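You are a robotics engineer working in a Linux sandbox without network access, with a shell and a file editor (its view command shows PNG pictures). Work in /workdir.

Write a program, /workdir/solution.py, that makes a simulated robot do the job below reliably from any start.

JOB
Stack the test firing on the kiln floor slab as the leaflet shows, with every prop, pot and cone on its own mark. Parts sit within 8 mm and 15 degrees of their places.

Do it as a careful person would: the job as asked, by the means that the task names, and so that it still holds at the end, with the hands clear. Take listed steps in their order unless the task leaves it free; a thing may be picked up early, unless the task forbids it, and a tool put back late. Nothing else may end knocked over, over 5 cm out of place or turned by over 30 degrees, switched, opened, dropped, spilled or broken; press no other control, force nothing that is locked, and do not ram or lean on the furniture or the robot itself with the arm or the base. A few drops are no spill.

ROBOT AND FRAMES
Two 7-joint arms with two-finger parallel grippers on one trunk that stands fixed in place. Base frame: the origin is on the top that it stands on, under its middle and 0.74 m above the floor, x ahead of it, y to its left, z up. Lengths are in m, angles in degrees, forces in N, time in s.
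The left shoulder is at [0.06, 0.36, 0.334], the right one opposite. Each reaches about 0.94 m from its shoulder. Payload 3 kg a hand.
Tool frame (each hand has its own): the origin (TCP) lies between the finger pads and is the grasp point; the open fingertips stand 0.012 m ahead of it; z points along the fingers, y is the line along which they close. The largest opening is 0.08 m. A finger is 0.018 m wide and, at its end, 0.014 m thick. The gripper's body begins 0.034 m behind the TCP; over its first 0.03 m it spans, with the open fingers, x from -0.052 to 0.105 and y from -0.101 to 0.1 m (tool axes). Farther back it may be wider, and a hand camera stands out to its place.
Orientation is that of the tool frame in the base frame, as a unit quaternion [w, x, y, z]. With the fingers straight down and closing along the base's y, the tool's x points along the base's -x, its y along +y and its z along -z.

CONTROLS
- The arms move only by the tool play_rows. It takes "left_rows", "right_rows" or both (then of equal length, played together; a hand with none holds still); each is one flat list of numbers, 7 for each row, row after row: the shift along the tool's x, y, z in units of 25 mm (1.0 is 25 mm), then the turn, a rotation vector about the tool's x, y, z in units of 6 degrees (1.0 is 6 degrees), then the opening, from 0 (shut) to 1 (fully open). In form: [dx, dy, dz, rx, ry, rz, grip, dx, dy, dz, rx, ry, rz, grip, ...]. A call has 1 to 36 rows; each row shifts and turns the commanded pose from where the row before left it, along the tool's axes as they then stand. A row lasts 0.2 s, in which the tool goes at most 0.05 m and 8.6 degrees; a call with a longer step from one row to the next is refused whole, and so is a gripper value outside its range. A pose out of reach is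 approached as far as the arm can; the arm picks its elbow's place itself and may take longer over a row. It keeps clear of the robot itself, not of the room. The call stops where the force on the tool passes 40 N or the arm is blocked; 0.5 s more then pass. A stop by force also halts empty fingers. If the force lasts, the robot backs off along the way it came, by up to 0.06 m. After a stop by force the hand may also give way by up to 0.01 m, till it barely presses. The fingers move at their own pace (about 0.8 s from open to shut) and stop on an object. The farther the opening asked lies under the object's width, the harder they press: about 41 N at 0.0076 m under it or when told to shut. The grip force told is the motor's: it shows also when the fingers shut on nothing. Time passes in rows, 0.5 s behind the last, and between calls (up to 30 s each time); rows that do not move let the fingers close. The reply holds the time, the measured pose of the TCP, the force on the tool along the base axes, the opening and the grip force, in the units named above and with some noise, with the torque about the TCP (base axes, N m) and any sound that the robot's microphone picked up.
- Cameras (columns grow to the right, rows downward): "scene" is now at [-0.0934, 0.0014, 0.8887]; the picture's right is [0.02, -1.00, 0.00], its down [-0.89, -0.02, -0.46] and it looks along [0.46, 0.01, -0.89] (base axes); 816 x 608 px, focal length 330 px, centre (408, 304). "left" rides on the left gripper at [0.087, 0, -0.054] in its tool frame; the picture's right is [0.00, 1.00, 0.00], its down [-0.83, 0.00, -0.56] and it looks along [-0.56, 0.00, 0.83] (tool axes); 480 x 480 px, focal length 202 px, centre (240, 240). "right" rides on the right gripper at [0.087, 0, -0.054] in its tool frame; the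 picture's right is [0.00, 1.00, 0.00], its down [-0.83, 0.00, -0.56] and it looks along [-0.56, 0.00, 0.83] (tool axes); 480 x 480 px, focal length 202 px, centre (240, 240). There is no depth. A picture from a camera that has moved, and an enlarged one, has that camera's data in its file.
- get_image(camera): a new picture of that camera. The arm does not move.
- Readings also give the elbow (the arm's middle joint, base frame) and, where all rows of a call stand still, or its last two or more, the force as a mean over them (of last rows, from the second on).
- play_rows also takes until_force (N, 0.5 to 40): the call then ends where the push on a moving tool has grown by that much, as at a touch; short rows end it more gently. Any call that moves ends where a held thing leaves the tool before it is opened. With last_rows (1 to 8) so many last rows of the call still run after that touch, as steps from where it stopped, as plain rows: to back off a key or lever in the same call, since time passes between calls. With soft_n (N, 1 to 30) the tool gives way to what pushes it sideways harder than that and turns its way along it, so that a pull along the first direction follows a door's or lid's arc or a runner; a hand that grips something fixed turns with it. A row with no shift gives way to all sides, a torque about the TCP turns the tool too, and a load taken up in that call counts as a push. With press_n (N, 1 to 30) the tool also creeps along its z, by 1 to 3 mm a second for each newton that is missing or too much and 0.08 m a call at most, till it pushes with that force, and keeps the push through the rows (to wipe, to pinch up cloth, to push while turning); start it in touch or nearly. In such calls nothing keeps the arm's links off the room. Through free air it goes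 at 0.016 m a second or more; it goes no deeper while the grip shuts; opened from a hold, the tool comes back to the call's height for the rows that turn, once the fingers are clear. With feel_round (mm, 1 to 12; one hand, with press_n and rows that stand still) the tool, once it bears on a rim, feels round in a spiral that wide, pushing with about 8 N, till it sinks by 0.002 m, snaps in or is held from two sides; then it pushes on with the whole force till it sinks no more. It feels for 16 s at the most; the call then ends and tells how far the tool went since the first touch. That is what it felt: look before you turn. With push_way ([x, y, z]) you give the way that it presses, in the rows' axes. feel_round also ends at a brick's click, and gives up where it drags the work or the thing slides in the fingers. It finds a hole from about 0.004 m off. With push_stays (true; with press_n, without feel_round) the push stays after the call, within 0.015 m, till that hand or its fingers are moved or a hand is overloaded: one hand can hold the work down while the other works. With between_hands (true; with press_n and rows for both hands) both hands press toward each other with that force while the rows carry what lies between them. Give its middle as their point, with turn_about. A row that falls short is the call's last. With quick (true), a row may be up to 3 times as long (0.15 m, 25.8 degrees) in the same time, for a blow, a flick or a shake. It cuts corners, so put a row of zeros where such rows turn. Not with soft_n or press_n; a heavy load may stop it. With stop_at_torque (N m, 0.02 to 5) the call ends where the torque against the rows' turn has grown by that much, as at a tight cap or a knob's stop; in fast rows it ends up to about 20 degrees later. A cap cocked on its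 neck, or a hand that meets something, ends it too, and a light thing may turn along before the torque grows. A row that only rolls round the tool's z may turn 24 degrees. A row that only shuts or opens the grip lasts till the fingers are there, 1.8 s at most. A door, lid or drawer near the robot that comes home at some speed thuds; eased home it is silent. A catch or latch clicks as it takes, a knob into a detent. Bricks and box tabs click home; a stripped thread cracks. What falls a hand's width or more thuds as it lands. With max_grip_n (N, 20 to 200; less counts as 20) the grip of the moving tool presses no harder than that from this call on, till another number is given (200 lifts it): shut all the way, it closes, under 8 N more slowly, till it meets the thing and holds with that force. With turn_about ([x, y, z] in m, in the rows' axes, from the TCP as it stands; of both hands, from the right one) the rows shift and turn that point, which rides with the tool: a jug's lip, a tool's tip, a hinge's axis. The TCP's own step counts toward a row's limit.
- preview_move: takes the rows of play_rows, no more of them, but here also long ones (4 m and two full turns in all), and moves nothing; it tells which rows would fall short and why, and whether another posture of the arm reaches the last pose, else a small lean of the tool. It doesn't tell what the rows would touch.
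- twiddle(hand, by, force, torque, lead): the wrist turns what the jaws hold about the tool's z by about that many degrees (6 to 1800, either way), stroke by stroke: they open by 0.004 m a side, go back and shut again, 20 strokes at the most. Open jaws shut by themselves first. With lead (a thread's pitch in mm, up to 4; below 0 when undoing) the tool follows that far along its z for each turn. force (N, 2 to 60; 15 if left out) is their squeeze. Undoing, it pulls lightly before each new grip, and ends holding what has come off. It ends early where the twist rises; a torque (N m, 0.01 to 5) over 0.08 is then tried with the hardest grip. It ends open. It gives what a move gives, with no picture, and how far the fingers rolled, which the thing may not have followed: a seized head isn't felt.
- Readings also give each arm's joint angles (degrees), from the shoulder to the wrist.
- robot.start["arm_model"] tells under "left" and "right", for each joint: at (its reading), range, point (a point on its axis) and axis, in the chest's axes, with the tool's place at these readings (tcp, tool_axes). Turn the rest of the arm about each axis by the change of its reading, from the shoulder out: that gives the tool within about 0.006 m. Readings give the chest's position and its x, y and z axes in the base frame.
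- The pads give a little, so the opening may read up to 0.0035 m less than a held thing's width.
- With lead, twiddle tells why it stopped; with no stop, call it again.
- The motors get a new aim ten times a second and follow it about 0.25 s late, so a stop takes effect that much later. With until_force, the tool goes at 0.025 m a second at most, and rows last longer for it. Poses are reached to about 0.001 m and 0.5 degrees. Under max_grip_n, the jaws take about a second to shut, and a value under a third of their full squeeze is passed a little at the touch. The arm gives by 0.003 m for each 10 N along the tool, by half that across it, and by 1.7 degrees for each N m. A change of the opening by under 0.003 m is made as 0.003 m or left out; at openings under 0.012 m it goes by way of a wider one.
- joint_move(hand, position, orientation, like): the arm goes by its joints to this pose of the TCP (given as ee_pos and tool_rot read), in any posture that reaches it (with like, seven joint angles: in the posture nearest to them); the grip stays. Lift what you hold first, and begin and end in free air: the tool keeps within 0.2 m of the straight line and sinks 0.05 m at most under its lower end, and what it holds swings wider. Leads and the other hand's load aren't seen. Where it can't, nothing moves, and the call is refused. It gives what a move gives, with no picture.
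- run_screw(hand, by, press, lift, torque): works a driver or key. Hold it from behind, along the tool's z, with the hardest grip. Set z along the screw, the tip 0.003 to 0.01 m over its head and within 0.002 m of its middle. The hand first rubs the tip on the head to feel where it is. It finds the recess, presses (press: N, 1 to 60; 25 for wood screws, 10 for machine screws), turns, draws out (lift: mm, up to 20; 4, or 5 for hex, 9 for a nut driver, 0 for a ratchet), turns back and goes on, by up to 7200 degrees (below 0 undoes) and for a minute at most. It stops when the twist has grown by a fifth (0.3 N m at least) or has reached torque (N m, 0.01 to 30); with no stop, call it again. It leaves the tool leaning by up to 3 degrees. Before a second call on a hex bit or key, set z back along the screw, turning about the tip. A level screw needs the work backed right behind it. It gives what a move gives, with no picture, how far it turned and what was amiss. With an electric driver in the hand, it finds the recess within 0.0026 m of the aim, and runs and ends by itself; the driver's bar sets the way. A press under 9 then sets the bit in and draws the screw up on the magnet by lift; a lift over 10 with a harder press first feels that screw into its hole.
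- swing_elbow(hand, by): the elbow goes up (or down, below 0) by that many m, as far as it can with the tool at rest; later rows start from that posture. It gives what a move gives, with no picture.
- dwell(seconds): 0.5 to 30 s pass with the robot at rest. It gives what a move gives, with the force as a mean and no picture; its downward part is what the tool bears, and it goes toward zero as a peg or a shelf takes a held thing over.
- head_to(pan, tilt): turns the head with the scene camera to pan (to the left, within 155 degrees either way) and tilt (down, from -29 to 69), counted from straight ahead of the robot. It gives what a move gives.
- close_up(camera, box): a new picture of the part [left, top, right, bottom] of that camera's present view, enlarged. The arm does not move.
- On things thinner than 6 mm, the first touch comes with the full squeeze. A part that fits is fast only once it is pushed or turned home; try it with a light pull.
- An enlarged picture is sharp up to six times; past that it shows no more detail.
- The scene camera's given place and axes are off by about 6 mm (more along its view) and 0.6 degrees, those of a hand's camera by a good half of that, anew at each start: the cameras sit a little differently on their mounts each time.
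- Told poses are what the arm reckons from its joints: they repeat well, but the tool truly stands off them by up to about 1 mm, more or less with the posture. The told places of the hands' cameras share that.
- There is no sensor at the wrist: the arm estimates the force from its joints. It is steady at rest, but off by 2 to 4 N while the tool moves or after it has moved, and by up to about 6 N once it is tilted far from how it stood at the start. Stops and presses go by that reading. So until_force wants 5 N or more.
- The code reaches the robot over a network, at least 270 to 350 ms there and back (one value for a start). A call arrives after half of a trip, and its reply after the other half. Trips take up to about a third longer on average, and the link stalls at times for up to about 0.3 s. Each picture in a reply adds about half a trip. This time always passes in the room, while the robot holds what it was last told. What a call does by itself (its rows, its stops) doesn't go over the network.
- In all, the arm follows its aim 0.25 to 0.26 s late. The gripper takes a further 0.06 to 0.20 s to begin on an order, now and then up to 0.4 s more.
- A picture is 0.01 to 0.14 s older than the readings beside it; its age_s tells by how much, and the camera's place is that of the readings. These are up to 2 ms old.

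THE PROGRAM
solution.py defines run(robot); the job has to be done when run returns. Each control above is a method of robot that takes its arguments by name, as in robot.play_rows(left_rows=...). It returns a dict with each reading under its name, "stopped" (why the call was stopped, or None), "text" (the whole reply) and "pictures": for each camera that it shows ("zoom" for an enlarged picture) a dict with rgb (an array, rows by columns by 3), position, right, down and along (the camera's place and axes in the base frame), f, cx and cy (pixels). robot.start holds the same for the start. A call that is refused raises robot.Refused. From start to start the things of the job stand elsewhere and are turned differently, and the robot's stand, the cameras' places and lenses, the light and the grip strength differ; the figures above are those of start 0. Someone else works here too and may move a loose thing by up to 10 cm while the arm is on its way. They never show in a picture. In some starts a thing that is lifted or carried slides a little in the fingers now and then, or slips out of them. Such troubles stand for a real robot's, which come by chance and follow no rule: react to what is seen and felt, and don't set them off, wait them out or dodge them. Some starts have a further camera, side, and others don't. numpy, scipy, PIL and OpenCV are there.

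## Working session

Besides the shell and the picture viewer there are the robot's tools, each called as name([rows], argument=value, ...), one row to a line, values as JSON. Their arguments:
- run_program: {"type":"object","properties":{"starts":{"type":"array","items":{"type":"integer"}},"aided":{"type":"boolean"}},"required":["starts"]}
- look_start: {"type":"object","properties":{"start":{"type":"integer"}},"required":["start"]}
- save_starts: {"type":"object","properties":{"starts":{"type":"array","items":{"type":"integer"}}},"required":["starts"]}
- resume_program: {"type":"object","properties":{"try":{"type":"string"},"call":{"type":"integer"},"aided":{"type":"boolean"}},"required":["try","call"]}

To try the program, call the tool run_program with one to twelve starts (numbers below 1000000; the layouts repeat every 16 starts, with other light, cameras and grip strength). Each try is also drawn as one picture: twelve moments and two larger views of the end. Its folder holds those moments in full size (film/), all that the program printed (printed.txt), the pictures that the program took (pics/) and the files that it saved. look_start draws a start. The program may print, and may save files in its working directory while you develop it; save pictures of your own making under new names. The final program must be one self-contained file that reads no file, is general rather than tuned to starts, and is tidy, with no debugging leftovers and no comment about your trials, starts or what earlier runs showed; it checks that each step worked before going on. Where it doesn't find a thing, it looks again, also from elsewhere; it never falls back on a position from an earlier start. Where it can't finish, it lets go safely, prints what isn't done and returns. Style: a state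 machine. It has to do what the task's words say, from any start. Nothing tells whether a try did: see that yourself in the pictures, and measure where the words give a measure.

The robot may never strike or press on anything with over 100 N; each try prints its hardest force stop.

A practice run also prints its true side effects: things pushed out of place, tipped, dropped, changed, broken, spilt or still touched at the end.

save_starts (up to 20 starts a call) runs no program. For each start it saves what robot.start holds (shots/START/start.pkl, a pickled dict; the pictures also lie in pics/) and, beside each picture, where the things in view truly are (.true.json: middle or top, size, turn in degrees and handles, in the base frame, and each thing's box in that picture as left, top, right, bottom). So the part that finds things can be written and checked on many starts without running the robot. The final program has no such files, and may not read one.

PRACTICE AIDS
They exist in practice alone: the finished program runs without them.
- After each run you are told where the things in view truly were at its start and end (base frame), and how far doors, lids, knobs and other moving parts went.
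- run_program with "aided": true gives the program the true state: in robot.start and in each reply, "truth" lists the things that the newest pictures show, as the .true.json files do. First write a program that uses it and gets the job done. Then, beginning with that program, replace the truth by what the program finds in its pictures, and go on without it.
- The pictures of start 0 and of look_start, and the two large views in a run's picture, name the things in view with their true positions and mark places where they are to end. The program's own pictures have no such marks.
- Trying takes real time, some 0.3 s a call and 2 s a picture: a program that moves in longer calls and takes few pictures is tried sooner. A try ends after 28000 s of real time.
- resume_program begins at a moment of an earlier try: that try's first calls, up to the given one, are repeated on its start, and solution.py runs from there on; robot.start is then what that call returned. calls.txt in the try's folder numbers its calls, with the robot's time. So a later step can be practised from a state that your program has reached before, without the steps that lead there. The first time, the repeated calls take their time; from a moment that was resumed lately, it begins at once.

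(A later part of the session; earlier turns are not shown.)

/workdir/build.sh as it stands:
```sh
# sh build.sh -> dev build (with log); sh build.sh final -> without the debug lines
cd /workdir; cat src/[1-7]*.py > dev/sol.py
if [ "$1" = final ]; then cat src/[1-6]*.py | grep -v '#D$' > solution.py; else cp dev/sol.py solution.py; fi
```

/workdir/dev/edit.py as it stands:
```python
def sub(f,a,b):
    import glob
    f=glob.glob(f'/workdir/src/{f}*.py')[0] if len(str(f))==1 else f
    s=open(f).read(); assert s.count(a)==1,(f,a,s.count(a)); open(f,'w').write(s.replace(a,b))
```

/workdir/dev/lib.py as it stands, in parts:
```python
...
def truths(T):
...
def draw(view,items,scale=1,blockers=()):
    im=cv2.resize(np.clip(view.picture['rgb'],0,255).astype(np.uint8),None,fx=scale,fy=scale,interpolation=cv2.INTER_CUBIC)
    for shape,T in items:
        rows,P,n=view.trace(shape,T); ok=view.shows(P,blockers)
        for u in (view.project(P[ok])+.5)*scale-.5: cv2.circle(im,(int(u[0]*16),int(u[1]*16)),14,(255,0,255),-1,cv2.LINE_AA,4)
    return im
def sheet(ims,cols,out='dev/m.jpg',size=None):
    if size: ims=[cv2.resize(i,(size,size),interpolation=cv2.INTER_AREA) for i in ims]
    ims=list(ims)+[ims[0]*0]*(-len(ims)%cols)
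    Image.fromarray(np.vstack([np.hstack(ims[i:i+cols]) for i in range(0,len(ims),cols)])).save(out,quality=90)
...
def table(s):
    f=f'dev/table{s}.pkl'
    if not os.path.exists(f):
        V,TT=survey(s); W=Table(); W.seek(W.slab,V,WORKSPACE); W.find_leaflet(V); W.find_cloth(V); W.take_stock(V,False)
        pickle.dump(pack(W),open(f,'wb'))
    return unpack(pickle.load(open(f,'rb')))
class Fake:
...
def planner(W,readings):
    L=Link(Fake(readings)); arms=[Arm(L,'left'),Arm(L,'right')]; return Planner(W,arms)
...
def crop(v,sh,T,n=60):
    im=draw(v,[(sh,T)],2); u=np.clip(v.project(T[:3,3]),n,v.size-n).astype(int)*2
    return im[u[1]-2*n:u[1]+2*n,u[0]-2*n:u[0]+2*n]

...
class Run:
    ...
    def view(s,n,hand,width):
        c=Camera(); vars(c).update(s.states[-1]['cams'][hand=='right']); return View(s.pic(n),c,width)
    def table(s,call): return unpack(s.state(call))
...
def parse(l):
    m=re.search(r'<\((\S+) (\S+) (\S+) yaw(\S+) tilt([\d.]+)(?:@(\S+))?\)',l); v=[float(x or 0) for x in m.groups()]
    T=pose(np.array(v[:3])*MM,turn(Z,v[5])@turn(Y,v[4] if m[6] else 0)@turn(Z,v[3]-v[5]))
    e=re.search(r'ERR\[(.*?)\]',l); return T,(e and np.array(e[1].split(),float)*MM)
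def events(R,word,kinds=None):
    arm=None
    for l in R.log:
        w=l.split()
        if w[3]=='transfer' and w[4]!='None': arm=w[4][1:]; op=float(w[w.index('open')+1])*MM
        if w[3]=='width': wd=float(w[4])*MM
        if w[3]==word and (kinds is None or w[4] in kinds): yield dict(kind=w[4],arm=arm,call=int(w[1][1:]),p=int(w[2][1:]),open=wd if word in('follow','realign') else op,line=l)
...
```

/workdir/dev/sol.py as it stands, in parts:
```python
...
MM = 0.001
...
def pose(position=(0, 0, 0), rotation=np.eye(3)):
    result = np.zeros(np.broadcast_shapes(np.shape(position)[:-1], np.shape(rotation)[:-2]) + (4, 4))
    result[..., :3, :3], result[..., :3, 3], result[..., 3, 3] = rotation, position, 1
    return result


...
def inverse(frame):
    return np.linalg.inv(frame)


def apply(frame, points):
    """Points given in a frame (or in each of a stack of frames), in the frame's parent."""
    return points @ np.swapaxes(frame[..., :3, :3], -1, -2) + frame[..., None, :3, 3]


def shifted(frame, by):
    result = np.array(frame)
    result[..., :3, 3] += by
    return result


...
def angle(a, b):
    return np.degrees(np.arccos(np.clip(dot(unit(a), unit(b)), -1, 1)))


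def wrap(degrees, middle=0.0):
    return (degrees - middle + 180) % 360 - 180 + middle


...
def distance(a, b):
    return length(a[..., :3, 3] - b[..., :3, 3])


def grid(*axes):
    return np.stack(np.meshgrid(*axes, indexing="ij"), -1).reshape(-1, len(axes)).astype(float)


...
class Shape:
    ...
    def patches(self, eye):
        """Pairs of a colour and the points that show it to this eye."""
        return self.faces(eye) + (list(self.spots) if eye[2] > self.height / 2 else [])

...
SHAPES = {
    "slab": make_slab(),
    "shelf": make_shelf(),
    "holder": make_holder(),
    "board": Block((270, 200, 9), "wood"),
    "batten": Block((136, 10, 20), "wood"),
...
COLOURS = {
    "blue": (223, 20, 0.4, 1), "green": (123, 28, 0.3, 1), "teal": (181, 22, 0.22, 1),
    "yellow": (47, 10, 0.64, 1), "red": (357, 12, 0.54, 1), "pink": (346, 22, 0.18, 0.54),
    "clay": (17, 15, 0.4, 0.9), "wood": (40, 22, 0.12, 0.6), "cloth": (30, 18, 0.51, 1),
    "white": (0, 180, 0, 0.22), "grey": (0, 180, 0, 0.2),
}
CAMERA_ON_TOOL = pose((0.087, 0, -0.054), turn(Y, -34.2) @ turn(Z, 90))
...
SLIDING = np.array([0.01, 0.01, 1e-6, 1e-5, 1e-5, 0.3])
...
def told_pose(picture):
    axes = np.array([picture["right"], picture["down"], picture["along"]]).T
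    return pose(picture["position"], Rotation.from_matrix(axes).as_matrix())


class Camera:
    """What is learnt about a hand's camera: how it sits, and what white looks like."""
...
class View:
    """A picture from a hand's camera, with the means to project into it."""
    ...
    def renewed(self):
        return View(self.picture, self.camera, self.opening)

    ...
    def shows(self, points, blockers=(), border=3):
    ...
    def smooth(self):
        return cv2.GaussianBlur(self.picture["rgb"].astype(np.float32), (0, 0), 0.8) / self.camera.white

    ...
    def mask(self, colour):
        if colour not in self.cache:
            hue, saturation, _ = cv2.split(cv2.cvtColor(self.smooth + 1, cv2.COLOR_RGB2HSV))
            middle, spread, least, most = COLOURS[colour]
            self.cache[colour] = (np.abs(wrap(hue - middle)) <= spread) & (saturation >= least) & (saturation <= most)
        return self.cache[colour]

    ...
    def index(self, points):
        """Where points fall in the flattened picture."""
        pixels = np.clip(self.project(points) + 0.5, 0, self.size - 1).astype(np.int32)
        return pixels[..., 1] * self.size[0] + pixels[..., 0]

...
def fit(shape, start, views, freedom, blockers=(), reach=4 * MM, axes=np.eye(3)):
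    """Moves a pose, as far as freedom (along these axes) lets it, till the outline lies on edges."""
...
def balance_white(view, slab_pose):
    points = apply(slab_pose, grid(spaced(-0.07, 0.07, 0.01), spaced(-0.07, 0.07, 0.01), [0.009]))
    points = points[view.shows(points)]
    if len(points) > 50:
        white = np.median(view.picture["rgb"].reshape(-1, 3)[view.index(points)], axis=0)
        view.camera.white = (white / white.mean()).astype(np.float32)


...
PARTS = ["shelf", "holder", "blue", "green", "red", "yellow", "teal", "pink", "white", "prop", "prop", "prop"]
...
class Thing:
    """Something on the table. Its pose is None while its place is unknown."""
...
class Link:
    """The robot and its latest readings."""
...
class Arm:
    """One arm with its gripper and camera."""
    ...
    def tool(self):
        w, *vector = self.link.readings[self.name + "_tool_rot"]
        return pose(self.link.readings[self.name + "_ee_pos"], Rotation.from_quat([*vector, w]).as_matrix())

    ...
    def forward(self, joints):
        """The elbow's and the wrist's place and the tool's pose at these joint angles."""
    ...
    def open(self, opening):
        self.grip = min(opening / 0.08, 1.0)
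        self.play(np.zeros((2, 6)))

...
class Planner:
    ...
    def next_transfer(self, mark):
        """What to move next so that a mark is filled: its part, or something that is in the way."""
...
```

View /workdir/dev/m.jpg

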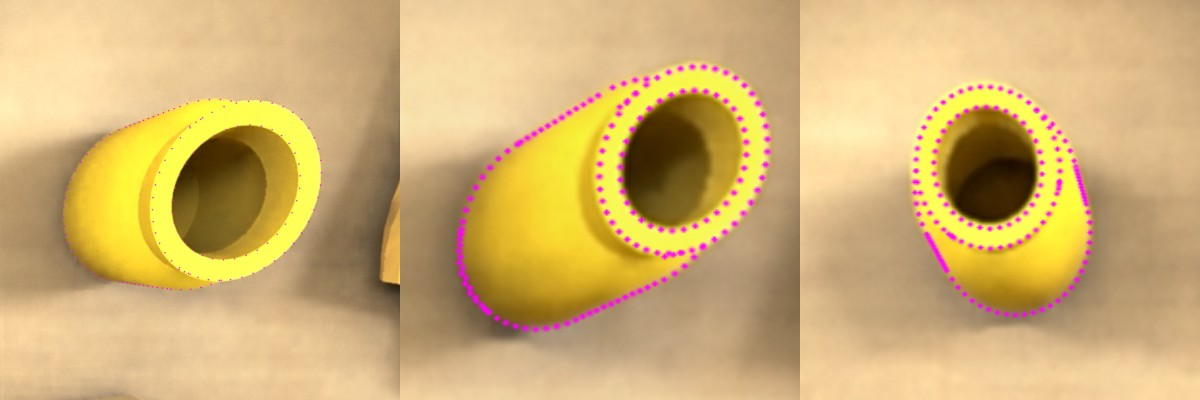

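```bash
cd /workdir; python3 - <<'EOF'
import re,glob,collections,pickle,numpy as np
D=collections.defaultdict(list)
for f in sorted(glob.glob('runs/01[4-9]*/log.txt')):
    for l in open(f):
        w=l.split()
        m=re.search(r' e([\d.]+) c([\d.]+) s([\d.]+)>',l)
        if m and w[3] in('track','follow','realign','review') and float(m[1])>.7: D[w[4]].append((float(m[2]),f[5:-8],w[3],w[2]))
for k,v in D.items():
    v.sort(); print(k,len(v),' '.join(f'{c}:{r[1:3]}_{r[9:]}:{t[0]}{p}' for c,r,t,p in v[:7]))
seen=set()
for f in sorted(glob.glob('runs/01[4-9]*/states.pkl')):
    s=f.split('start')[1].split('/')[0]
    if s in seen: continue
    seen.add(s); c=pickle.load(open(f,'rb'))[-1]['cams']; print(s,*[np.round(x['white'],2) for x in c],end=' | ')
EOF
ls shots | head -50; ls shots/1 shots/1/pics; cat shots/1/pics/*left.true.json | head -c 700
```

```text
blue 259 0.74:15_12:tp30 0.74:16_12:tp31 0.76:14_12:tp30 0.77:17_18:tp91 0.82:17_12:tp30 0.84:19_3020:tp30 0.85:17_18:rp90
green 343 0.58:16_35:fp56 0.71:14_13:fp64 0.71:18_2013:fp56 0.76:15_29:fp41 0.77:14_13:fp62 0.77:18_2013:fp58 0.79:18_2009:fp33
teal 318 0.42:14_8:rp130 0.48:17_8:rp185 0.5:17_18:fp150 0.53:14_13:rp163 0.55:15_29:fp122 0.58:15_29:fp120 0.61:19_3016:rp127
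pink 273 0.79:17_14:tp257 0.81:18_2004:rp124 0.85:14_12:fp85 0.85:17_12:rp167 0.85:19_3020:rp119 0.87:15_12:rp115 0.89:16_27:fp143
slab 253 0.8:14_11:rp70 0.8:14_12:rp70 0.8:15_2:rp92 0.8:16_11:rp98 0.8:16_27:rp90 0.8:16_35:rp99 0.8:16_51:rp71
prop 672 0.88:18_2004:fp64 0.89:14_7:fp50 0.89:14_7:fp52 0.91:14_7:fp49 0.94:15_12:fp41 0.94:17_18:fp103 0.94:18_2009:fp71
shelf 328 0.87:18_2007:fp68 0.88:18_2007:fp69 0.88:19_3013:rp134 0.89:17_8:rp182 0.89:18_2007:fp71 0.89:19_3009:rp132 0.9:14_10:rp131
holder 452 0.4:16_51:rp117 0.74:19_3020:rp99 0.76:17_18:rp170 0.77:14_10:rp99 0.77:14_7:rp99 0.77:15_12:rp96 0.77:15_5:rp96
white 256 0.59:18_2004:rp32 0.63:19_3009:rp93 0.8:18_2004:fp100 0.81:18_2013:fp124 0.82:18_2013:fp126 0.83:15_5:fp92 0.83:17_8:fp153
yellow 325 0.31:19_3019:tp65 0.36:19_3019:rp64 0.41:14_15:rp76 0.54:16_12:tp25 0.58:16_27:fp180 0.58:18_2009:fp129 0.63:16_27:fp181
red 222 0.93:17_51:rp76 0.94:18_2004:tp127 0.95:16_51:rp76 0.95:19_3009:rp84 0.95:19_3016:rp130 0.95:19_3016:tp130 0.96:14_10:tp134
1 [0.99 1.01 1.01] [1.02 0.99 0.99] | 10 [1.06 1.02 0.93] [1.01 1.   0.99] | 11 [1.05 1.   0.95] [1.04 1.   0.96] | 12 [1.01 1.01 0.98] [1.07 1.   0.94] | 13 [1.02 1.01 0.97] [0.98 1.02 1.  ] | 14 [0.96 1.01 1.03] [1.   1.   0.99] | 15 [1.06 1.   0.94] [1.11 0.99 0.9 ] | 2 [1.01 1.   0.99] [1.03 1.   0.97] | 6 [1.04 1.01 0.95] [1.02 1.01 0.96] | 7 [1.03 1.02 0.94] [1.02 1.03 0.95] | 8 [1.03 1.01 0.97] [0.97 1.02 1.01] | 23 [1.05 1.02 0.92] [1.02 1.03 0.95] | 29 [1.02 1.01 0.97] [1.03 1.01 0.96] | 5 [1.04 1.   0.96] [0.99 1.01 1.  ] | 27 [1.07 0.99 0.93] [1.08 1.   0.92] | 3 [0.97 1.01 1.03] [1.   1.01 0.99] | 35 [1.08 1.01 0.91] [1.03 1.02 0.95] | 51 [1.04 1.02 0.94] [1.06 1.02 0.92] | 18 [1.05 1.02 0.94] [1.04 1.01 0.95] | 2000 [0.97 1.01 1.02] [1.01 1.02 0.97] | 2004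 [1.02 1.   0.98] [1.01 1.01 0.98] | 2006 [1.01 1.01 0.97] [1.05 1.   0.95] | 2007 [1.   1.01 0.99] [1.   1.02 0.99] | 2009 [1.07 1.02 0.91] [1.07 1.02 0.92] | 2010 [1.06 1.   0.94] [1.03 1.01 0.97] | 2013 [1.01 1.   0.98] [1.01 1.   0.99] | 3009 [1.03 0.99 0.98] [1. 1. 1.] | 3010 [1.01 1.01 0.98] [0.99 1.02 0.99] | 3011 [1.01 1.   0.99] [1.   1.01 0.99] | 3013 [1.02 1.03 0.95] [1.06 1.02 0.92] | 3016 [1.07 1.01 0.92] [1.07 1.01 0.92] | 3019 [1. 1. 1.] [1.05 1.01 0.94] | 3020 [1.05 1.02 0.94] [1.01 1.03 0.96] | 0
1
10
100
1000
11
12
123456
13
14
15
16
17
18
2
20
25
26
27
3
32
4
41
48
5
5003
57
6
7
77777
8
9
shots/1:
pics
start.pkl

shots/1/pics:
000_left.json
000_left.png
000_left.true.json
000_right.json
000_right.png
000_right.true.json
000_scene.json
000_scene.png
000_scene.true.json
000_side.json
000_side.png
000_side.true.json
{"time_s": 0.0, "things": [{"name": "kiln floor slab", "centre": [0.46, 0.008, 0.009], "size": [0.17, 0.17, 0.018], "yaw": 81.0, "tilt": 0, "foot_top_z": [0.0, 0.018], "box": [0, 0, 120, 114]}, {"name": "kiln prop", "centre": [0.626, -0.379, 0.03], "size": [0.028, 0.027, 0.06], "yaw": 9.0, "tilt": 0, "foot_top_z": [0.0, 0.06]}, {"name": "kiln prop", "centre": [0.623, 0.041, 0.03], "size": [0.028, 0.027, 0.06], "yaw": 109.0, "tilt": 0, "foot_top_z": [0.0, 0.06], "box": [71, 157, 120, 192]}, {"name": "kiln prop", "centre": [0.67, -0.263, 0.03], "size": [0.028, 0.027, 0.06], "yaw": 146.0, "tilt": 0, "foot_top_z": [0.0, 0.06]}, {"name": "round kiln shelf", "centre": [0.458, -0.24, 0.033], "size"
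```

save_starts(starts=[4000,4001,4002,4003,4004,4005,4006,4007,4008,4009,4010,4011,4012,4013,4014,4015,4016,4017,4018,4019])

```text
shots/4000: start.pkl, pics/000_scene.true.json, pics/000_right.true.json, pics/000_left.true.json, pics/000_side.true.json
shots/4001: start.pkl, pics/000_scene.true.json, pics/000_right.true.json, pics/000_left.true.json, pics/000_side.true.json
shots/4002: start.pkl, pics/000_scene.true.json, pics/000_right.true.json, pics/000_left.true.json
shots/4003: start.pkl, pics/000_scene.true.json, pics/000_right.true.json, pics/000_left.true.json
shots/4004: start.pkl, pics/000_scene.true.json, pics/000_right.true.json, pics/000_left.true.json, pics/000_side.true.json
shots/4005: start.pkl, pics/000_scene.true.json, pics/000_right.true.json, pics/000_left.true.json
shots/4006: start.pkl, pics/000_scene.true.json, pics/000_right.true.json, pics/000_left.true.json, pics/000_side.true.json
shots/4007: start.pkl, pics/000_scene.true.json, pics/000_right.true.json, pics/000_left.true.json, pics/000_side.true.json
shots/4008: start.pkl, pics/000_scene.true.json, pics/000_right.true.json, pics/000_left.true.json
shots/4009: start.pkl, pics/000_scene.true.json, pics/000_right.true.json, pics/000_left.true.json
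shots/4010: start.pkl, pics/000_scene.true.json, pics/000_right.true.json, pics/000_left.true.json
shots/4011: start.pkl, pics/000_scene.true.json, pics/000_right.true.json, pics/000_left.true.json, pics/000_side.true.json
shots/4012: start.pkl, pics/000_scene.true.json, pics/000_right.true.json, pics/000_left.true.json, pics/000_side.true.json
shots/4013: start.pkl, pics/000_scene.true.json, pics/000_right.true.json, pics/000_left.true.json, pics/000_side.true.json
shots/4014: start.pkl, pics/000_scene.true.json, pics/000_right.true.json, pics/000_left.true.json, pics/000_side.true.json
shots/4015: start.pkl, pics/000_scene.true.json, pics/000_right.true.json, pics/000_left.true.json, pics/000_side.true.json
shots/4016: start.pkl, pics/000_scene.true.json, pics/000_right.true.json, pics/000_left.true.json, pics/000_side.true.json
shots/4017: start.pkl, pics/000_scene.true.json, pics/000_right.true.json, pics/000_left.true.json, pics/000_side.true.json
shots/4018: start.pkl, pics/000_scene.true.json, pics/000_right.true.json, pics/000_left.true.json, pics/000_side.true.json
shots/4019: start.pkl, pics/000_scene.true.json, pics/000_right.true.json, pics/000_left.true.json, pics/000_side.true.json
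```

save_starts(starts=[4020,4021,4022,4023,4024,4025,4026,4027,4028,4029,4030,4031,4032,4033,4034,4035,4036,4037,4038,4039])

```text
shots/4020: start.pkl, pics/000_scene.true.json, pics/000_right.true.json, pics/000_left.true.json, pics/000_side.true.json
shots/4021: start.pkl, pics/000_scene.true.json, pics/000_right.true.json, pics/000_left.true.json, pics/000_side.true.json
shots/4022: start.pkl, pics/000_scene.true.json, pics/000_right.true.json, pics/000_left.true.json
shots/4023: start.pkl, pics/000_scene.true.json, pics/000_right.true.json, pics/000_left.true.json, pics/000_side.true.json
shots/4024: start.pkl, pics/000_scene.true.json, pics/000_right.true.json, pics/000_left.true.json, pics/000_side.true.json
shots/4025: start.pkl, pics/000_scene.true.json, pics/000_right.true.json, pics/000_left.true.json, pics/000_side.true.json
shots/4026: start.pkl, pics/000_scene.true.json, pics/000_right.true.json, pics/000_left.true.json, pics/000_side.true.json
shots/4027: start.pkl, pics/000_scene.true.json, pics/000_right.true.json, pics/000_left.true.json
shots/4028: start.pkl, pics/000_scene.true.json, pics/000_right.true.json, pics/000_left.true.json
shots/4029: start.pkl, pics/000_scene.true.json, pics/000_right.true.json, pics/000_left.true.json
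shots/4030: start.pkl, pics/000_scene.true.json, pics/000_right.true.json, pics/000_left.true.json, pics/000_side.true.json
shots/4031: start.pkl, pics/000_scene.true.json, pics/000_right.true.json, pics/000_left.true.json, pics/000_side.true.json
shots/4032: start.pkl, pics/000_scene.true.json, pics/000_right.true.json, pics/000_left.true.json, pics/000_side.true.json
shots/4033: start.pkl, pics/000_scene.true.json, pics/000_right.true.json, pics/000_left.true.json, pics/000_side.true.json
shots/4034: start.pkl, pics/000_scene.true.json, pics/000_right.true.json, pics/000_left.true.json, pics/000_side.true.json
shots/4035: start.pkl, pics/000_scene.true.json, pics/000_right.true.json, pics/000_left.true.json, pics/000_side.true.json
shots/4036: start.pkl, pics/000_scene.true.json, pics/000_right.true.json, pics/000_left.true.json
shots/4037: start.pkl, pics/000_scene.true.json, pics/000_right.true.json, pics/000_left.true.json, pics/000_side.true.json
shots/4038: start.pkl, pics/000_scene.true.json, pics/000_right.true.json, pics/000_left.true.json, pics/000_side.true.json
shots/4039: start.pkl, pics/000_scene.true.json, pics/000_right.true.json, pics/000_left.true.json, pics/000_side.true.json
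```

save_starts(starts=[4040,4041,4042,4043,4044,4045,4046,4047,4048,4049,4050,4051,4052,4053,4054,4055,4056,4057,4058,4059])

```text
shots/4040: start.pkl, pics/000_scene.true.json, pics/000_right.true.json, pics/000_left.true.json, pics/000_side.true.json
shots/4041: start.pkl, pics/000_scene.true.json, pics/000_right.true.json, pics/000_left.true.json, pics/000_side.true.json
shots/4042: start.pkl, pics/000_scene.true.json, pics/000_right.true.json, pics/000_left.true.json
shots/4043: start.pkl, pics/000_scene.true.json, pics/000_right.true.json, pics/000_left.true.json
shots/4044: start.pkl, pics/000_scene.true.json, pics/000_right.true.json, pics/000_left.true.json, pics/000_side.true.json
shots/4045: start.pkl, pics/000_scene.true.json, pics/000_right.true.json, pics/000_left.true.json, pics/000_side.true.json
shots/4046: start.pkl, pics/000_scene.true.json, pics/000_right.true.json, pics/000_left.true.json, pics/000_side.true.json
shots/4047: start.pkl, pics/000_scene.true.json, pics/000_right.true.json, pics/000_left.true.json, pics/000_side.true.json
shots/4048: start.pkl, pics/000_scene.true.json, pics/000_right.true.json, pics/000_left.true.json, pics/000_side.true.json
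shots/4049: start.pkl, pics/000_scene.true.json, pics/000_right.true.json, pics/000_left.true.json, pics/000_side.true.json
shots/4050: start.pkl, pics/000_scene.true.json, pics/000_right.true.json, pics/000_left.true.json, pics/000_side.true.json
shots/4051: start.pkl, pics/000_scene.true.json, pics/000_right.true.json, pics/000_left.true.json, pics/000_side.true.json
shots/4052: start.pkl, pics/000_scene.true.json, pics/000_right.true.json, pics/000_left.true.json
shots/4053: start.pkl, pics/000_scene.true.json, pics/000_right.true.json, pics/000_left.true.json
shots/4054: start.pkl, pics/000_scene.true.json, pics/000_right.true.json, pics/000_left.true.json
shots/4055: start.pkl, pics/000_scene.true.json, pics/000_right.true.json, pics/000_left.true.json
shots/4056: start.pkl, pics/000_scene.true.json, pics/000_right.true.json, pics/000_left.true.json, pics/000_side.true.json
shots/4057: start.pkl, pics/000_scene.true.json, pics/000_right.true.json, pics/000_left.true.json
shots/4058: start.pkl, pics/000_scene.true.json, pics/000_right.true.json, pics/000_left.true.json
shots/4059: start.pkl, pics/000_scene.true.json, pics/000_right.true.json, pics/000_left.true.json, pics/000_side.true.json
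```

save_starts(starts=[4060,4061,4062,4063,4064,4065,4066,4067,4068,4069,4070,4071,4072,4073,4074,4075,4076,4077,4078,4079])

```text
shots/4060: start.pkl, pics/000_scene.true.json, pics/000_right.true.json, pics/000_left.true.json, pics/000_side.true.json
shots/4061: start.pkl, pics/000_scene.true.json, pics/000_right.true.json, pics/000_left.true.json, pics/000_side.true.json
shots/4062: start.pkl, pics/000_scene.true.json, pics/000_right.true.json, pics/000_left.true.json
shots/4063: start.pkl, pics/000_scene.true.json, pics/000_right.true.json, pics/000_left.true.json
shots/4064: start.pkl, pics/000_scene.true.json, pics/000_right.true.json, pics/000_left.true.json, pics/000_side.true.json
shots/4065: start.pkl, pics/000_scene.true.json, pics/000_right.true.json, pics/000_left.true.json
shots/4066: start.pkl, pics/000_scene.true.json, pics/000_right.true.json, pics/000_left.true.json
shots/4067: start.pkl, pics/000_scene.true.json, pics/000_right.true.json, pics/000_left.true.json, pics/000_side.true.json
shots/4068: start.pkl, pics/000_scene.true.json, pics/000_right.true.json, pics/000_left.true.json, pics/000_side.true.json
shots/4069: start.pkl, pics/000_scene.true.json, pics/000_right.true.json, pics/000_left.true.json, pics/000_side.true.json
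shots/4070: start.pkl, pics/000_scene.true.json, pics/000_right.true.json, pics/000_left.true.json, pics/000_side.true.json
shots/4071: start.pkl, pics/000_scene.true.json, pics/000_right.true.json, pics/000_left.true.json
shots/4072: start.pkl, pics/000_scene.true.json, pics/000_right.true.json, pics/000_left.true.json, pics/000_side.true.json
shots/4073: start.pkl, pics/000_scene.true.json, pics/000_right.true.json, pics/000_left.true.json, pics/000_side.true.json
shots/4074: start.pkl, pics/000_scene.true.json, pics/000_right.true.json, pics/000_left.true.json, pics/000_side.true.json
shots/4075: start.pkl, pics/000_scene.true.json, pics/000_right.true.json, pics/000_left.true.json
shots/4076: start.pkl, pics/000_scene.true.json, pics/000_right.true.json, pics/000_left.true.json, pics/000_side.true.json
shots/4077: start.pkl, pics/000_scene.true.json, pics/000_right.true.json, pics/000_left.true.json, pics/000_side.true.json
shots/4078: start.pkl, pics/000_scene.true.json, pics/000_right.true.json, pics/000_left.true.json
shots/4079: start.pkl, pics/000_scene.true.json, pics/000_right.true.json, pics/000_left.true.json
```

save_starts(starts=[4080,4081,4082,4083,4084,4085,4086,4087,4088,4089,4090,4091,4092,4093,4094,4095,3019])

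```text
shots/4080: start.pkl, pics/000_scene.true.json, pics/000_right.true.json, pics/000_left.true.json, pics/000_side.true.json
shots/4081: start.pkl, pics/000_scene.true.json, pics/000_right.true.json, pics/000_left.true.json
shots/4082: start.pkl, pics/000_scene.true.json, pics/000_right.true.json, pics/000_left.true.json, pics/000_side.true.json
shots/4083: start.pkl, pics/000_scene.true.json, pics/000_right.true.json, pics/000_left.true.json, pics/000_side.true.json
shots/4084: start.pkl, pics/000_scene.true.json, pics/000_right.true.json, pics/000_left.true.json, pics/000_side.true.json
shots/4085: start.pkl, pics/000_scene.true.json, pics/000_right.true.json, pics/000_left.true.json
shots/4086: start.pkl, pics/000_scene.true.json, pics/000_right.true.json, pics/000_left.true.json
shots/4087: start.pkl, pics/000_scene.true.json, pics/000_right.true.json, pics/000_left.true.json, pics/000_side.true.json
shots/4088: start.pkl, pics/000_scene.true.json, pics/000_right.true.json, pics/000_left.true.json
shots/4089: start.pkl, pics/000_scene.true.json, pics/000_right.true.json, pics/000_left.true.json, pics/000_side.true.json
shots/4090: start.pkl, pics/000_scene.true.json, pics/000_right.true.json, pics/000_left.true.json, pics/000_side.true.json
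shots/4091: start.pkl, pics/000_scene.true.json, pics/000_right.true.json, pics/000_left.true.json, pics/000_side.true.json
shots/4092: start.pkl, pics/000_scene.true.json, pics/000_right.true.json, pics/000_left.true.json, pics/000_side.true.json
shots/4093: start.pkl, pics/000_scene.true.json, pics/000_right.true.json, pics/000_left.true.json, pics/000_side.true.json
shots/4094: start.pkl, pics/000_scene.true.json, pics/000_right.true.json, pics/000_left.true.json, pics/000_side.true.json
shots/4095: start.pkl, pics/000_scene.true.json, pics/000_right.true.json, pics/000_left.true.json, pics/000_side.true.json
shots/3019: start.pkl, pics/000_scene.true.json, pics/000_right.true.json, pics/000_left.true.json, pics/000_side.true.json
```

```bash
cd /workdir; cat > dev/t24.py <<'EOF'
from lib import *
rows=[]
for d in sorted(glob.glob('shots/*'),key=lambda d:int(d[6:])):
    S=pickle.load(open(d+'/start.pkl','rb'))
    for h in('left','right'):
        r=S['pictures'][h]['rgb'].astype(np.float32)
        body=r[440:475,60:420]  # gripper body
        g=r.mean(2); hp=g-cv2.GaussianBlur(g,(0,0),1.5)
        top=r[:330]
        prof=g[395:425,100:380].mean(1); sharp=np.abs(np.diff(prof)).max()/np.ptp(prof)
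        rows.append((int(d[6:]),h[0],top.mean(),(top.max(2)>=253).mean(),np.log(body[...,0].mean()/body[...,2].mean()),np.log(body[...,1].mean()**2/body[...,0].mean()/body[...,2].mean()),np.median(np.abs(hp[440:475,60:420])),sharp,np.percentile(g[:330],5)))
names='mean clip rb g noise sharp p5'.split()
for k,n in enumerate(names):
    s=sorted(rows,key=lambda r:r[2+k])
    f=lambda r:f'{r[0]}{r[1]}(L{r[0]%16}):{r[2+k]:.2f}'
    print(n,'LOW',*map(f,s[:6]),'MED %.2f'%s[len(s)//2][2+k],'HIGH',*map(f,s[-6:]))
print([r for r in rows if r[0]==3019])
EOF
python3 dev/t24.py
```

```text
mean LOW 0r(L0):74.84 4065l(L1):80.17 3r(L3):84.60 4040l(L8):88.31 123456r(L0):88.47 4019l(L3):88.54 MED 117.54 HIGH 4020r(L4):147.69 4069r(L5):149.61 4026l(L10):150.74 26r(L10):151.56 4034r(L2):154.15 3019l(L11):178.93
clip LOW 0l(L0):0.00 0r(L0):0.00 1l(L1):0.00 1r(L1):0.00 2l(L2):0.00 3l(L3):0.00 MED 0.00 HIGH 4057r(L9):0.09 4035r(L3):0.11 4026l(L10):0.12 15l(L15):0.15 15r(L15):0.19 3019l(L11):0.28
rb LOW 20l(L4):-0.06 4051r(L3):-0.05 4022l(L6):-0.04 4078l(L14):-0.03 4066r(L2):-0.03 3l(L3):-0.03 MED 0.13 HIGH 0r(L0):0.28 4015r(L15):0.28 4084r(L4):0.28 4090l(L10):0.29 4037l(L5):0.34 15r(L15):0.39
g LOW 4029r(L13):-0.04 2r(L2):-0.03 4025l(L9):-0.03 4035r(L3):-0.03 27l(L11):-0.02 4014r(L14):-0.02 MED 0.03 HIGH 0r(L0):0.09 4037l(L5):0.10 123456r(L0):0.11 17r(L1):0.12 17l(L1):0.13 4069l(L5):0.15
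noise LOW 4000l(L0):0.36 4012r(L12):0.36 27r(L11):0.36 4069r(L5):0.37 4016r(L0):0.37 4086l(L6):0.37 MED 0.77 HIGH 4093r(L13):1.53 4090l(L10):1.71 17r(L1):1.78 15r(L15):1.95 17l(L1):2.80 4069l(L5):3.47
sharp LOW 4l(L4):0.07 100l(L4):0.08 4091r(L11):0.08 4022r(L6):0.09 4018r(L2):0.09 4086l(L6):0.09 MED 0.41 HIGH 4017l(L1):0.84 4004r(L4):0.86 4018l(L2):0.87 123456r(L0):0.96 4035r(L3):1.00 4085l(L5):1.00
p5 LOW 0r(L0):21.67 4064r(L0):22.00 123456r(L0):23.33 3r(L3):24.67 4048r(L0):26.67 4036r(L4):27.67 MED 41.33 HIGH 1000l(L8):53.33 4001l(L1):53.67 15l(L15):58.00 57l(L9):58.33 4026l(L10):61.00 3019l(L11):81.00
[(3019, 'l', np.float32(178.9275), np.float64(0.2790719696969697), np.float32(0.093540765), np.float32(0.03453557), np.float32(0.5793457), np.float32(0.14580476), np.float32(81.0)), (3019, 'r', np.float32(114.65001), np.float64(0.0), np.float32(0.18858616), np.float32(0.029804684), np.float32(0.67253876), np.float32(0.4428388), np.float32(37.0))]
```

```bash
cd /workdir && cat > dev/t25.py <<'EOF'
from lib import *
out=[]
for d in sorted(glob.glob('shots/*'),key=lambda d:int(d[6:])):
    S=pickle.load(open(d+'/start.pkl','rb'))
    for h in('left','right'):
        TT=truths(json.load(open(f'{d}/pics/000_{h}.true.json'))['things'])
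        v=View(S['pictures'][h],Camera(),.08)
        slab=[t for t in TT if t[0]=='slab']
        if not slab: continue
        balance_white(v,slab[0][1])
        if (v.camera.white==1).all() and '3019' not in d: continue
        v=v.renewed()
        things=[Thing(k,T) for k,T,tilt in TT if k in PARTS and tilt<3]
        for th in things:
            if v.shows(th.skin).mean()<.9: continue
            B=[o.solid for o in things if o is not th]
            s=max((fit(th.shape,shifted(th.pose,o),[v],SLIDING,B,3*MM) for o in grid((-.004,0,.004),(-.004,0,.004),[0])),key=lambda s:s.edges)
            if s.edges<.6 or s.seen<.8: continue
            P=apply(s.pose,th.shape.patches((v.eye-s.pose[:3,3])@s.pose[:3,:3])[0][1]); P=P[v.shows(P,B)]
            out.append((d[6:]+h[0],th.kind,s.colour,v.smooth.reshape(-1,3)[v.index(P)],v.camera.white,cv2.resize(crop(v,th.shape,shifted(s.pose,0*Z),30),(160,160))))
pickle.dump(out,open('dev/colours.pkl','wb'))
EOF
time python3 dev/t25.py; cat > dev/t26.py <<'EOF'
from lib import *
O=pickle.load(open('dev/colours.pkl','rb')); ims=[]
def hsv(p): return cv2.cvtColor((p+1)[None].astype(np.float32),cv2.COLOR_RGB2HSV)[0]
for k in dict.fromkeys(PARTS):
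    m,sp,lo,hi=COLOURS[SHAPES[k].colour]
    def share(o):
        H=hsv(o[3]); return ((abs(wrap(H[:,0]-m))<=sp)&(H[:,1]>=lo)&(H[:,1]<=hi)).mean()
    L=sorted([o for o in O if o[1]==k],key=share)
    H=hsv(np.vstack([o[3] for o in L])); H[:,0]=wrap(H[:,0],m)
    print(k,len(L),COLOURS[SHAPES[k].colour],'hue',np.percentile(H[:,0],[1,5,50,95,99]).round(),'sat',np.percentile(H[:,1],[1,5,50,95,99]))
    print('   ',*[f'{o[0]}:{share(o):.2f}(h{np.median(wrap(hsv(o[3])[:,0],m)):.0f} s{np.median(hsv(o[3])[:,1]):.2f})' for o in L[:5]])
    if k in('yellow','teal','pink','white','red','blue'): ims+=[o[5] for o in L[:4]]
sheet(ims,8)
EOF
python3 dev/t26.py
```

```text
shelf 37 (0, 180, 0, 0.2) hue [-173. -158. -107.   75.  166.] sat [0.   0.   0.01 0.17 0.33]
    11r:0.94(h-12 s0.01) 4040r:0.94(h-103 s0.01) 4069r:0.94(h-60 s0.01) 4070r:0.94(h-133 s0.02) 4034r:0.95(h1 s0.02)
holder 135 (0, 180, 0, 0.2) hue [-176. -172.   31.   51.  161.] sat [0.03 0.04 0.07 0.27 0.36]
    15l:0.69(h27 s0.18) 4045l:0.81(h30 s0.06) 0l:0.88(h34 s0.07) 1l:0.88(h28 s0.06) 1r:0.88(h26 s0.05)
blue 150 (223, 20, 0.4, 1) hue [221. 222. 225. 244. 279.] sat [0.11 0.22 0.58 0.82 0.89]
    4006l:0.53(h228 s0.43) 100r:0.53(h230 s0.46) 4091l:0.56(h226 s0.46) 4086l:0.57(h226 s0.47) 1000l:0.58(h229 s0.47)
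green 88 (123, 28, 0.3, 1) hue [ 78.  91. 121. 128. 129.] sat [0.29 0.33 0.45 0.51 0.67]
    16r:0.65(h109 s0.43) 4000l:0.70(h115 s0.46) 4080r:0.76(h118 s0.43) 4067l:0.77(h120 s0.45) 4030l:0.78(h115 s0.43)
red 99 (357, 12, 0.54, 1) hue [354. 355. 359. 369. 373.] sat [0.43 0.5  0.64 0.8  0.87]
    4030l:0.60(h359 s0.61) 5003l:0.64(h362 s0.63) 4011l:0.68(h362 s0.59) 4075l:0.69(h361 s0.64) 4043l:0.69(h361 s0.63)
yellow 97 (47, 10, 0.64, 1) hue [33. 42. 47. 49. 51.] sat [0.53 0.57 0.74 0.89 0.95]
    32r:0.57(h47 s0.65) 16r:0.59(h48 s0.69) 48r:0.64(h48 s0.68) 4019l:0.66(h47 s0.71) 77777l:0.67(h46 s0.72)
teal 160 (181, 22, 0.22, 1) hue [ 40.  49. 166. 182. 184.] sat [0.08 0.1  0.27 0.49 0.51]
    77777l:0.35(h139 s0.20) 4l:0.35(h147 s0.28) 16r:0.37(h146 s0.17) 13l:0.39(h148 s0.18) 4057l:0.40(h158 s0.20)
pink 127 (346, 22, 0.18, 0.54) hue [345. 347. 359. 382. 385.] sat [0.21 0.23 0.32 0.38 0.4 ]
    4008l:0.52(h360 s0.24) 16r:0.55(h365 s0.29) 1000l:0.55(h363 s0.28) 10l:0.55(h361 s0.31) 13l:0.56(h363 s0.25)
white 118 (0, 180, 0, 0.22) hue [27. 30. 36. 41. 45.] sat [0.04 0.08 0.13 0.24 0.3 ]
    4015l:0.43(h41 s0.22) 15l:0.47(h32 s0.22) 4067l:0.56(h36 s0.19) 4068l:0.56(h35 s0.21) 4018l:0.60(h32 s0.16)
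prop 398 (40, 22, 0.12, 0.6) hue [33. 34. 37. 41. 43.] sat [0.2  0.22 0.34 0.42 0.46]
    15r:0.64(h36 s0.39) 1l:1.00(h37 s0.32) 1r:1.00(h36 s0.35) 1r:1.00(h37 s0.32) 1r:1.00(h38 s0.32)
real	2m25.105s
user	2m24.523s
sys	0m1.648s
```

View /workdir/dev/m.jpg

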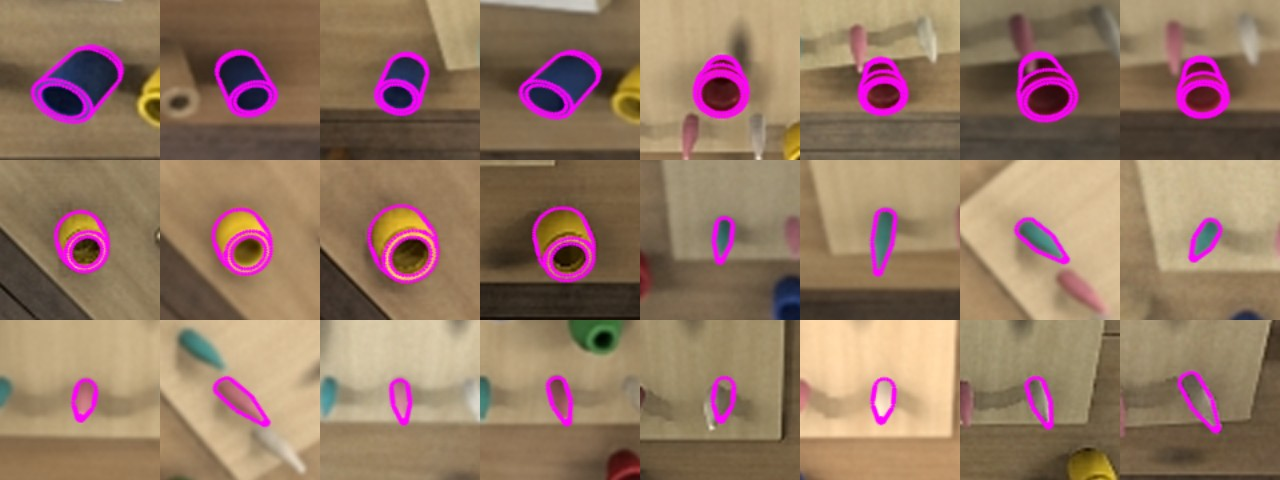

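```bash
cd /workdir && cat > dev/t27.py <<'EOF'
from lib import *
out=[]
for d in sorted(glob.glob('runs/01[4-9]*')):
    if not os.path.exists(d+'/states.pkl'): continue
    R=Run(d[5:])
    for word in('track','follow','realign'):
        for e in events(R,word):
            m=re.search(r' e([\d.]+) c([\d.]+) s([\d.]+)>',e['line'])
            if float(m[1])<.75: continue
            T,_=parse(e['line']); sh=SHAPES[e['kind']]
            try: v=R.view(e['p'],e['arm'],e['open'])
            except Exception as x: continue
            W=R.table(e['call'])
            pp=[(c,apply(T,P)) for c,P in sh.patches((v.eye-T[:3,3])@T[:3,:3])]
            raw=cv2.GaussianBlur(v.picture['rgb'].astype(np.float32),(0,0),.8).reshape(-1,3)
            out.append(dict(run=d[5:],p=e['p'],arm=e['arm'],open=e['open'],word=word,kind=e['kind'],c=float(m[2]),T=T,white=v.camera.white,px=[(c,raw[v.index(P[v.shows(P)])]) for c,P in pp]))
pickle.dump(out,open('dev/colours2.pkl','wb'))
EOF
time python3 dev/t27.py; cat > dev/t28.py <<'EOF'
from lib import *
O=pickle.load(open('dev/colours2.pkl','rb')); ims=[]
def hsv(p): return cv2.cvtColor((p+1)[None].astype(np.float32),cv2.COLOR_RGB2HSV)[0]
for k in ('yellow','teal','green','blue','pink','red','white'):
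    m,sp,lo,hi=COLOURS[SHAPES[k].colour]
    L=sorted([o for o in O if o['kind']==k and len(o['px'][0][1])],key=lambda o:o['c'])
    H=hsv(np.vstack([o['px'][0][1]/o['white'] for o in L])); H[:,0]=wrap(H[:,0],m)
    print(k,len(L),COLOURS[SHAPES[k].colour],'hue',np.percentile(H[:,0],[.2,1,5,50,95,99,99.8]).round(),'sat',np.percentile(H[:,1],[.2,1,5,50,95,99]))
    seen=set()
    for o in L:
        if (o['run']) in seen or o['c']>.8 or len(seen)>=4: continue
        seen.add(o['run']); H=hsv(o['px'][0][1]/o['white']); H[:,0]=wrap(H[:,0],m)
        print('   ',o['run'],o['p'],o['c'],[(c,len(p)) for c,p in o['px']],np.percentile(H,[10,50,90],axis=0).T.round(2).tolist())
        ims.append(cv2.resize(draw(Run(o['run']).view(o['p'],o['arm'],o['open']),[(SHAPES[k],o['T'])]),(240,240)))
sheet(ims,6)
EOF
python3 dev/t28.py
```

```text
yellow 314 (47, 10, 0.64, 1) hue [19. 28. 36. 47. 49. 52. 60.] sat [0.65 0.68 0.72 0.81 0.94 0.97]
    019_start3019 65 0.31 [('yellow', 25), ('clay', 0)] [[48.73, 59.94, 60.11], [0.65, 0.69, 0.8], [254.29, 255.69, 255.97]]
    016_start12 25 0.54 [('yellow', 33), ('clay', 0)] [[19.13, 47.18, 48.16], [0.78, 0.81, 0.92], [14.71, 144.57, 155.15]]
    016_start27 180 0.58 [('yellow', 38), ('clay', 0)] [[24.92, 43.66, 45.71], [0.8, 0.9, 0.93], [18.27, 84.21, 129.88]]
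    018_start2009 129 0.58 [('yellow', 38), ('clay', 0)] [[31.09, 45.49, 47.21], [0.79, 0.83, 0.96], [28.49, 122.81, 219.73]]
teal 281 (181, 22, 0.22, 1) hue [ 30.  45. 161. 182. 188. 189. 189.] sat [0.03 0.05 0.45 0.52 0.56 0.57]
    017_start18 150 0.5 [('teal', 16), ('clay', 0)] [[156.06, 158.27, 161.21], [0.49, 0.51, 0.52], [42.66, 45.37, 45.95]]
    015_start29 122 0.55 [('teal', 33), ('clay', 0)] [[154.46, 158.97, 163.41], [0.47, 0.49, 0.52], [23.23, 42.63, 50.32]]
    016_start27 128 0.69 [('teal', 35), ('clay', 0)] [[152.19, 161.97, 167.23], [0.47, 0.49, 0.51], [20.67, 37.96, 44.68]]
    017_start8 186 0.73 [('teal', 59), ('clay', 0)] [[163.67, 177.18, 186.37], [0.38, 0.5, 0.54], [66.49, 99.82, 149.53]]
green 311 (123, 28, 0.3, 1) hue [ 19.  95. 106. 123. 129. 134. 220.] sat [0.02 0.21 0.42 0.48 0.59 0.65]
    016_start35 56 0.58 [('green', 48), ('clay', 0)] [[90.47, 96.56, 129.09], [0.33, 0.6, 0.65], [1.96, 47.11, 68.55]]
    014_start13 64 0.71 [('green', 52), ('clay', 0)] [[114.39, 128.16, 175.16], [0.18, 0.45, 0.5], [1.91, 81.43, 98.71]]
    018_start2013 56 0.71 [('green', 48), ('clay', 0)] [[94.88, 104.91, 145.16], [0.2, 0.53, 0.6], [2.02, 51.62, 67.4]]
    015_start29 41 0.76 [('green', 53), ('clay', 0)] [[97.5, 105.83, 130.74], [0.21, 0.57, 0.65], [1.69, 43.73, 50.01]]
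blue 245 (223, 20, 0.4, 1) hue [209. 218. 220. 223. 232. 244. 325.] sat [0.25 0.45 0.55 0.64 0.7  0.86]
    015_start12 30 0.74 [('blue', 33), ('clay', 0)] [[221.89, 223.08, 252.26], [0.37, 0.65, 0.7], [2.07, 51.11, 100.7]]
    016_start12 31 0.74 [('blue', 33), ('clay', 0)] [[216.01, 222.4, 240.24], [0.37, 0.66, 0.7], [2.16, 65.59, 97.9]]
    014_start12 30 0.76 [('blue', 33), ('clay', 0)] [[221.64, 223.08, 248.85], [0.35, 0.65, 0.7], [2.26, 68.59, 100.11]]
    017_start18 91 0.77 [('blue', 35), ('clay', 0)] [[185.89, 222.38, 234.46], [0.29, 0.64, 0.69], [2.13, 19.39, 99.67]]
pink 248 (346, 22, 0.18, 0.54) hue [336. 336. 338. 347. 364. 398. 404.] sat [0.05 0.07 0.34 0.38 0.44 0.51]
    017_start14 257 0.79 [('pink', 36), ('clay', 0)] [[340.84, 341.82, 343.3], [0.37, 0.38, 0.39], [137.16, 149.76, 157.56]]
red 209 (357, 12, 0.54, 1) hue [354. 355. 355. 357. 362. 363. 365.] sat [0.58 0.6  0.63 0.7  0.86 0.94]
white 228 (0, 180, 0, 0.22) hue [-179. -160.   24.   38.   67.  159.  179.] sat [0.   0.01 0.01 0.08 0.27 0.51]
    018_start2004 100 0.8 [('white', 42), ('clay', 0)] [[35.24, 38.04, 40.46], [0.1, 0.21, 0.34], [64.82, 101.2, 161.06]]
real	1m13.841s
user	1m2.853s
sys	0m2.541s
```

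View /workdir/dev/m.jpg

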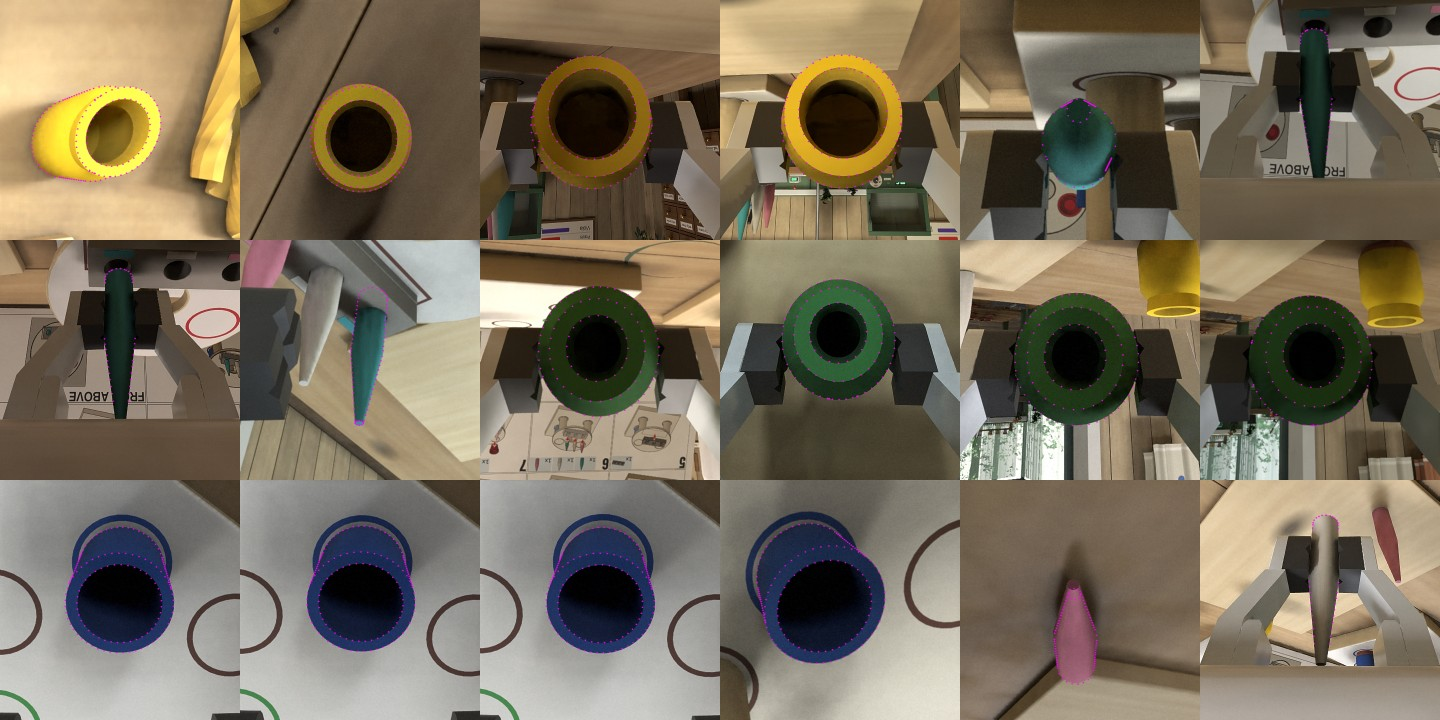

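```bash
cd /workdir && cat > dev/e1.py <<'EOF'
from edit import sub
sub(2,'''"green": (123, 28, 0.3, 1), "teal": (181, 22, 0.22, 1),
    "yellow": (47, 10, 0.64, 1),''','''"green": (116, 30, 0.3, 1), "teal": (175, 28, 0.22, 1),
    "yellow": (50, 14, 0.6, 1),''')
sub(2,'''            # In the shade, pale things take on the table's tint.
            shaded = 0.6 * (colour in ("white", "grey")) * view.mask("wood").ravel()[index]
            colour_hits += np.maximum(view.mask(colour).ravel()[index], shaded).sum(), len(index)
''','''            # In the shade, pale things take on the table's tint, and the depth of a pot shows no colour at all.
            shaded = view.mask("wood").ravel()[index] if colour in ("white", "grey") else view.smooth.reshape(-1, 3)[index].max(1) < 25
            colour_hits += np.maximum(view.mask(colour).ravel()[index], 0.6 * shaded).sum(), len(index)
''')
sub(6,'''        self.transfer = self.planner.next_transfer(mark)
''','''        self.transfer, self.searches = self.planner.next_transfer(mark), 0
''')
EOF
python3 dev/e1.py; sh build.sh; cat > dev/t29.py <<'EOF'
from lib import *
A=[]
for d in sorted(glob.glob('shots/*'),key=lambda d:int(d[6:])):
    S=pickle.load(open(d+'/start.pkl','rb'))
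    L=Link(Fake(S))
    for h in('left','right'):
        a=Arm(L,h); p=S['pictures'][h]; D=inverse(a.tool@CAMERA_ON_TOOL)@told_pose(p)
        A.append([int(d[6:]),a.side,p['f'],p['cx'],p['cy'],*p['rgb'].shape[:2],*D[:3,3]/MM,*Rotation.from_matrix(D[:3,:3]).as_rotvec(degrees=True),*a.shoulder*[1,a.side,1]/MM,distance(a.forward(a.joints)[2],a.tool)/MM,*a.tool[:3,3]*[1,a.side,1]/MM,angle(a.tool[:3,2],-Z),a.width])
A=np.array(A); print(A.min(0)); print(A.max(0))
EOF
python3 dev/t29.py
```

```text
[  0.    -1.   201.9  240.   240.   480.   480.    -1.5   -2.05  -1.27  -0.21  -0.15  -0.13  59.8  359.7  333.7    0.14 435.5   59.8  240.3    0.     0.08]
[123456.        1.      201.9     240.      240.      480.      480.        1.2       1.94      6.54      0.13      0.19      0.2      60.2     360.3     334.2       1.4     690.1     432.6
    349.3       0.34      0.08]
```

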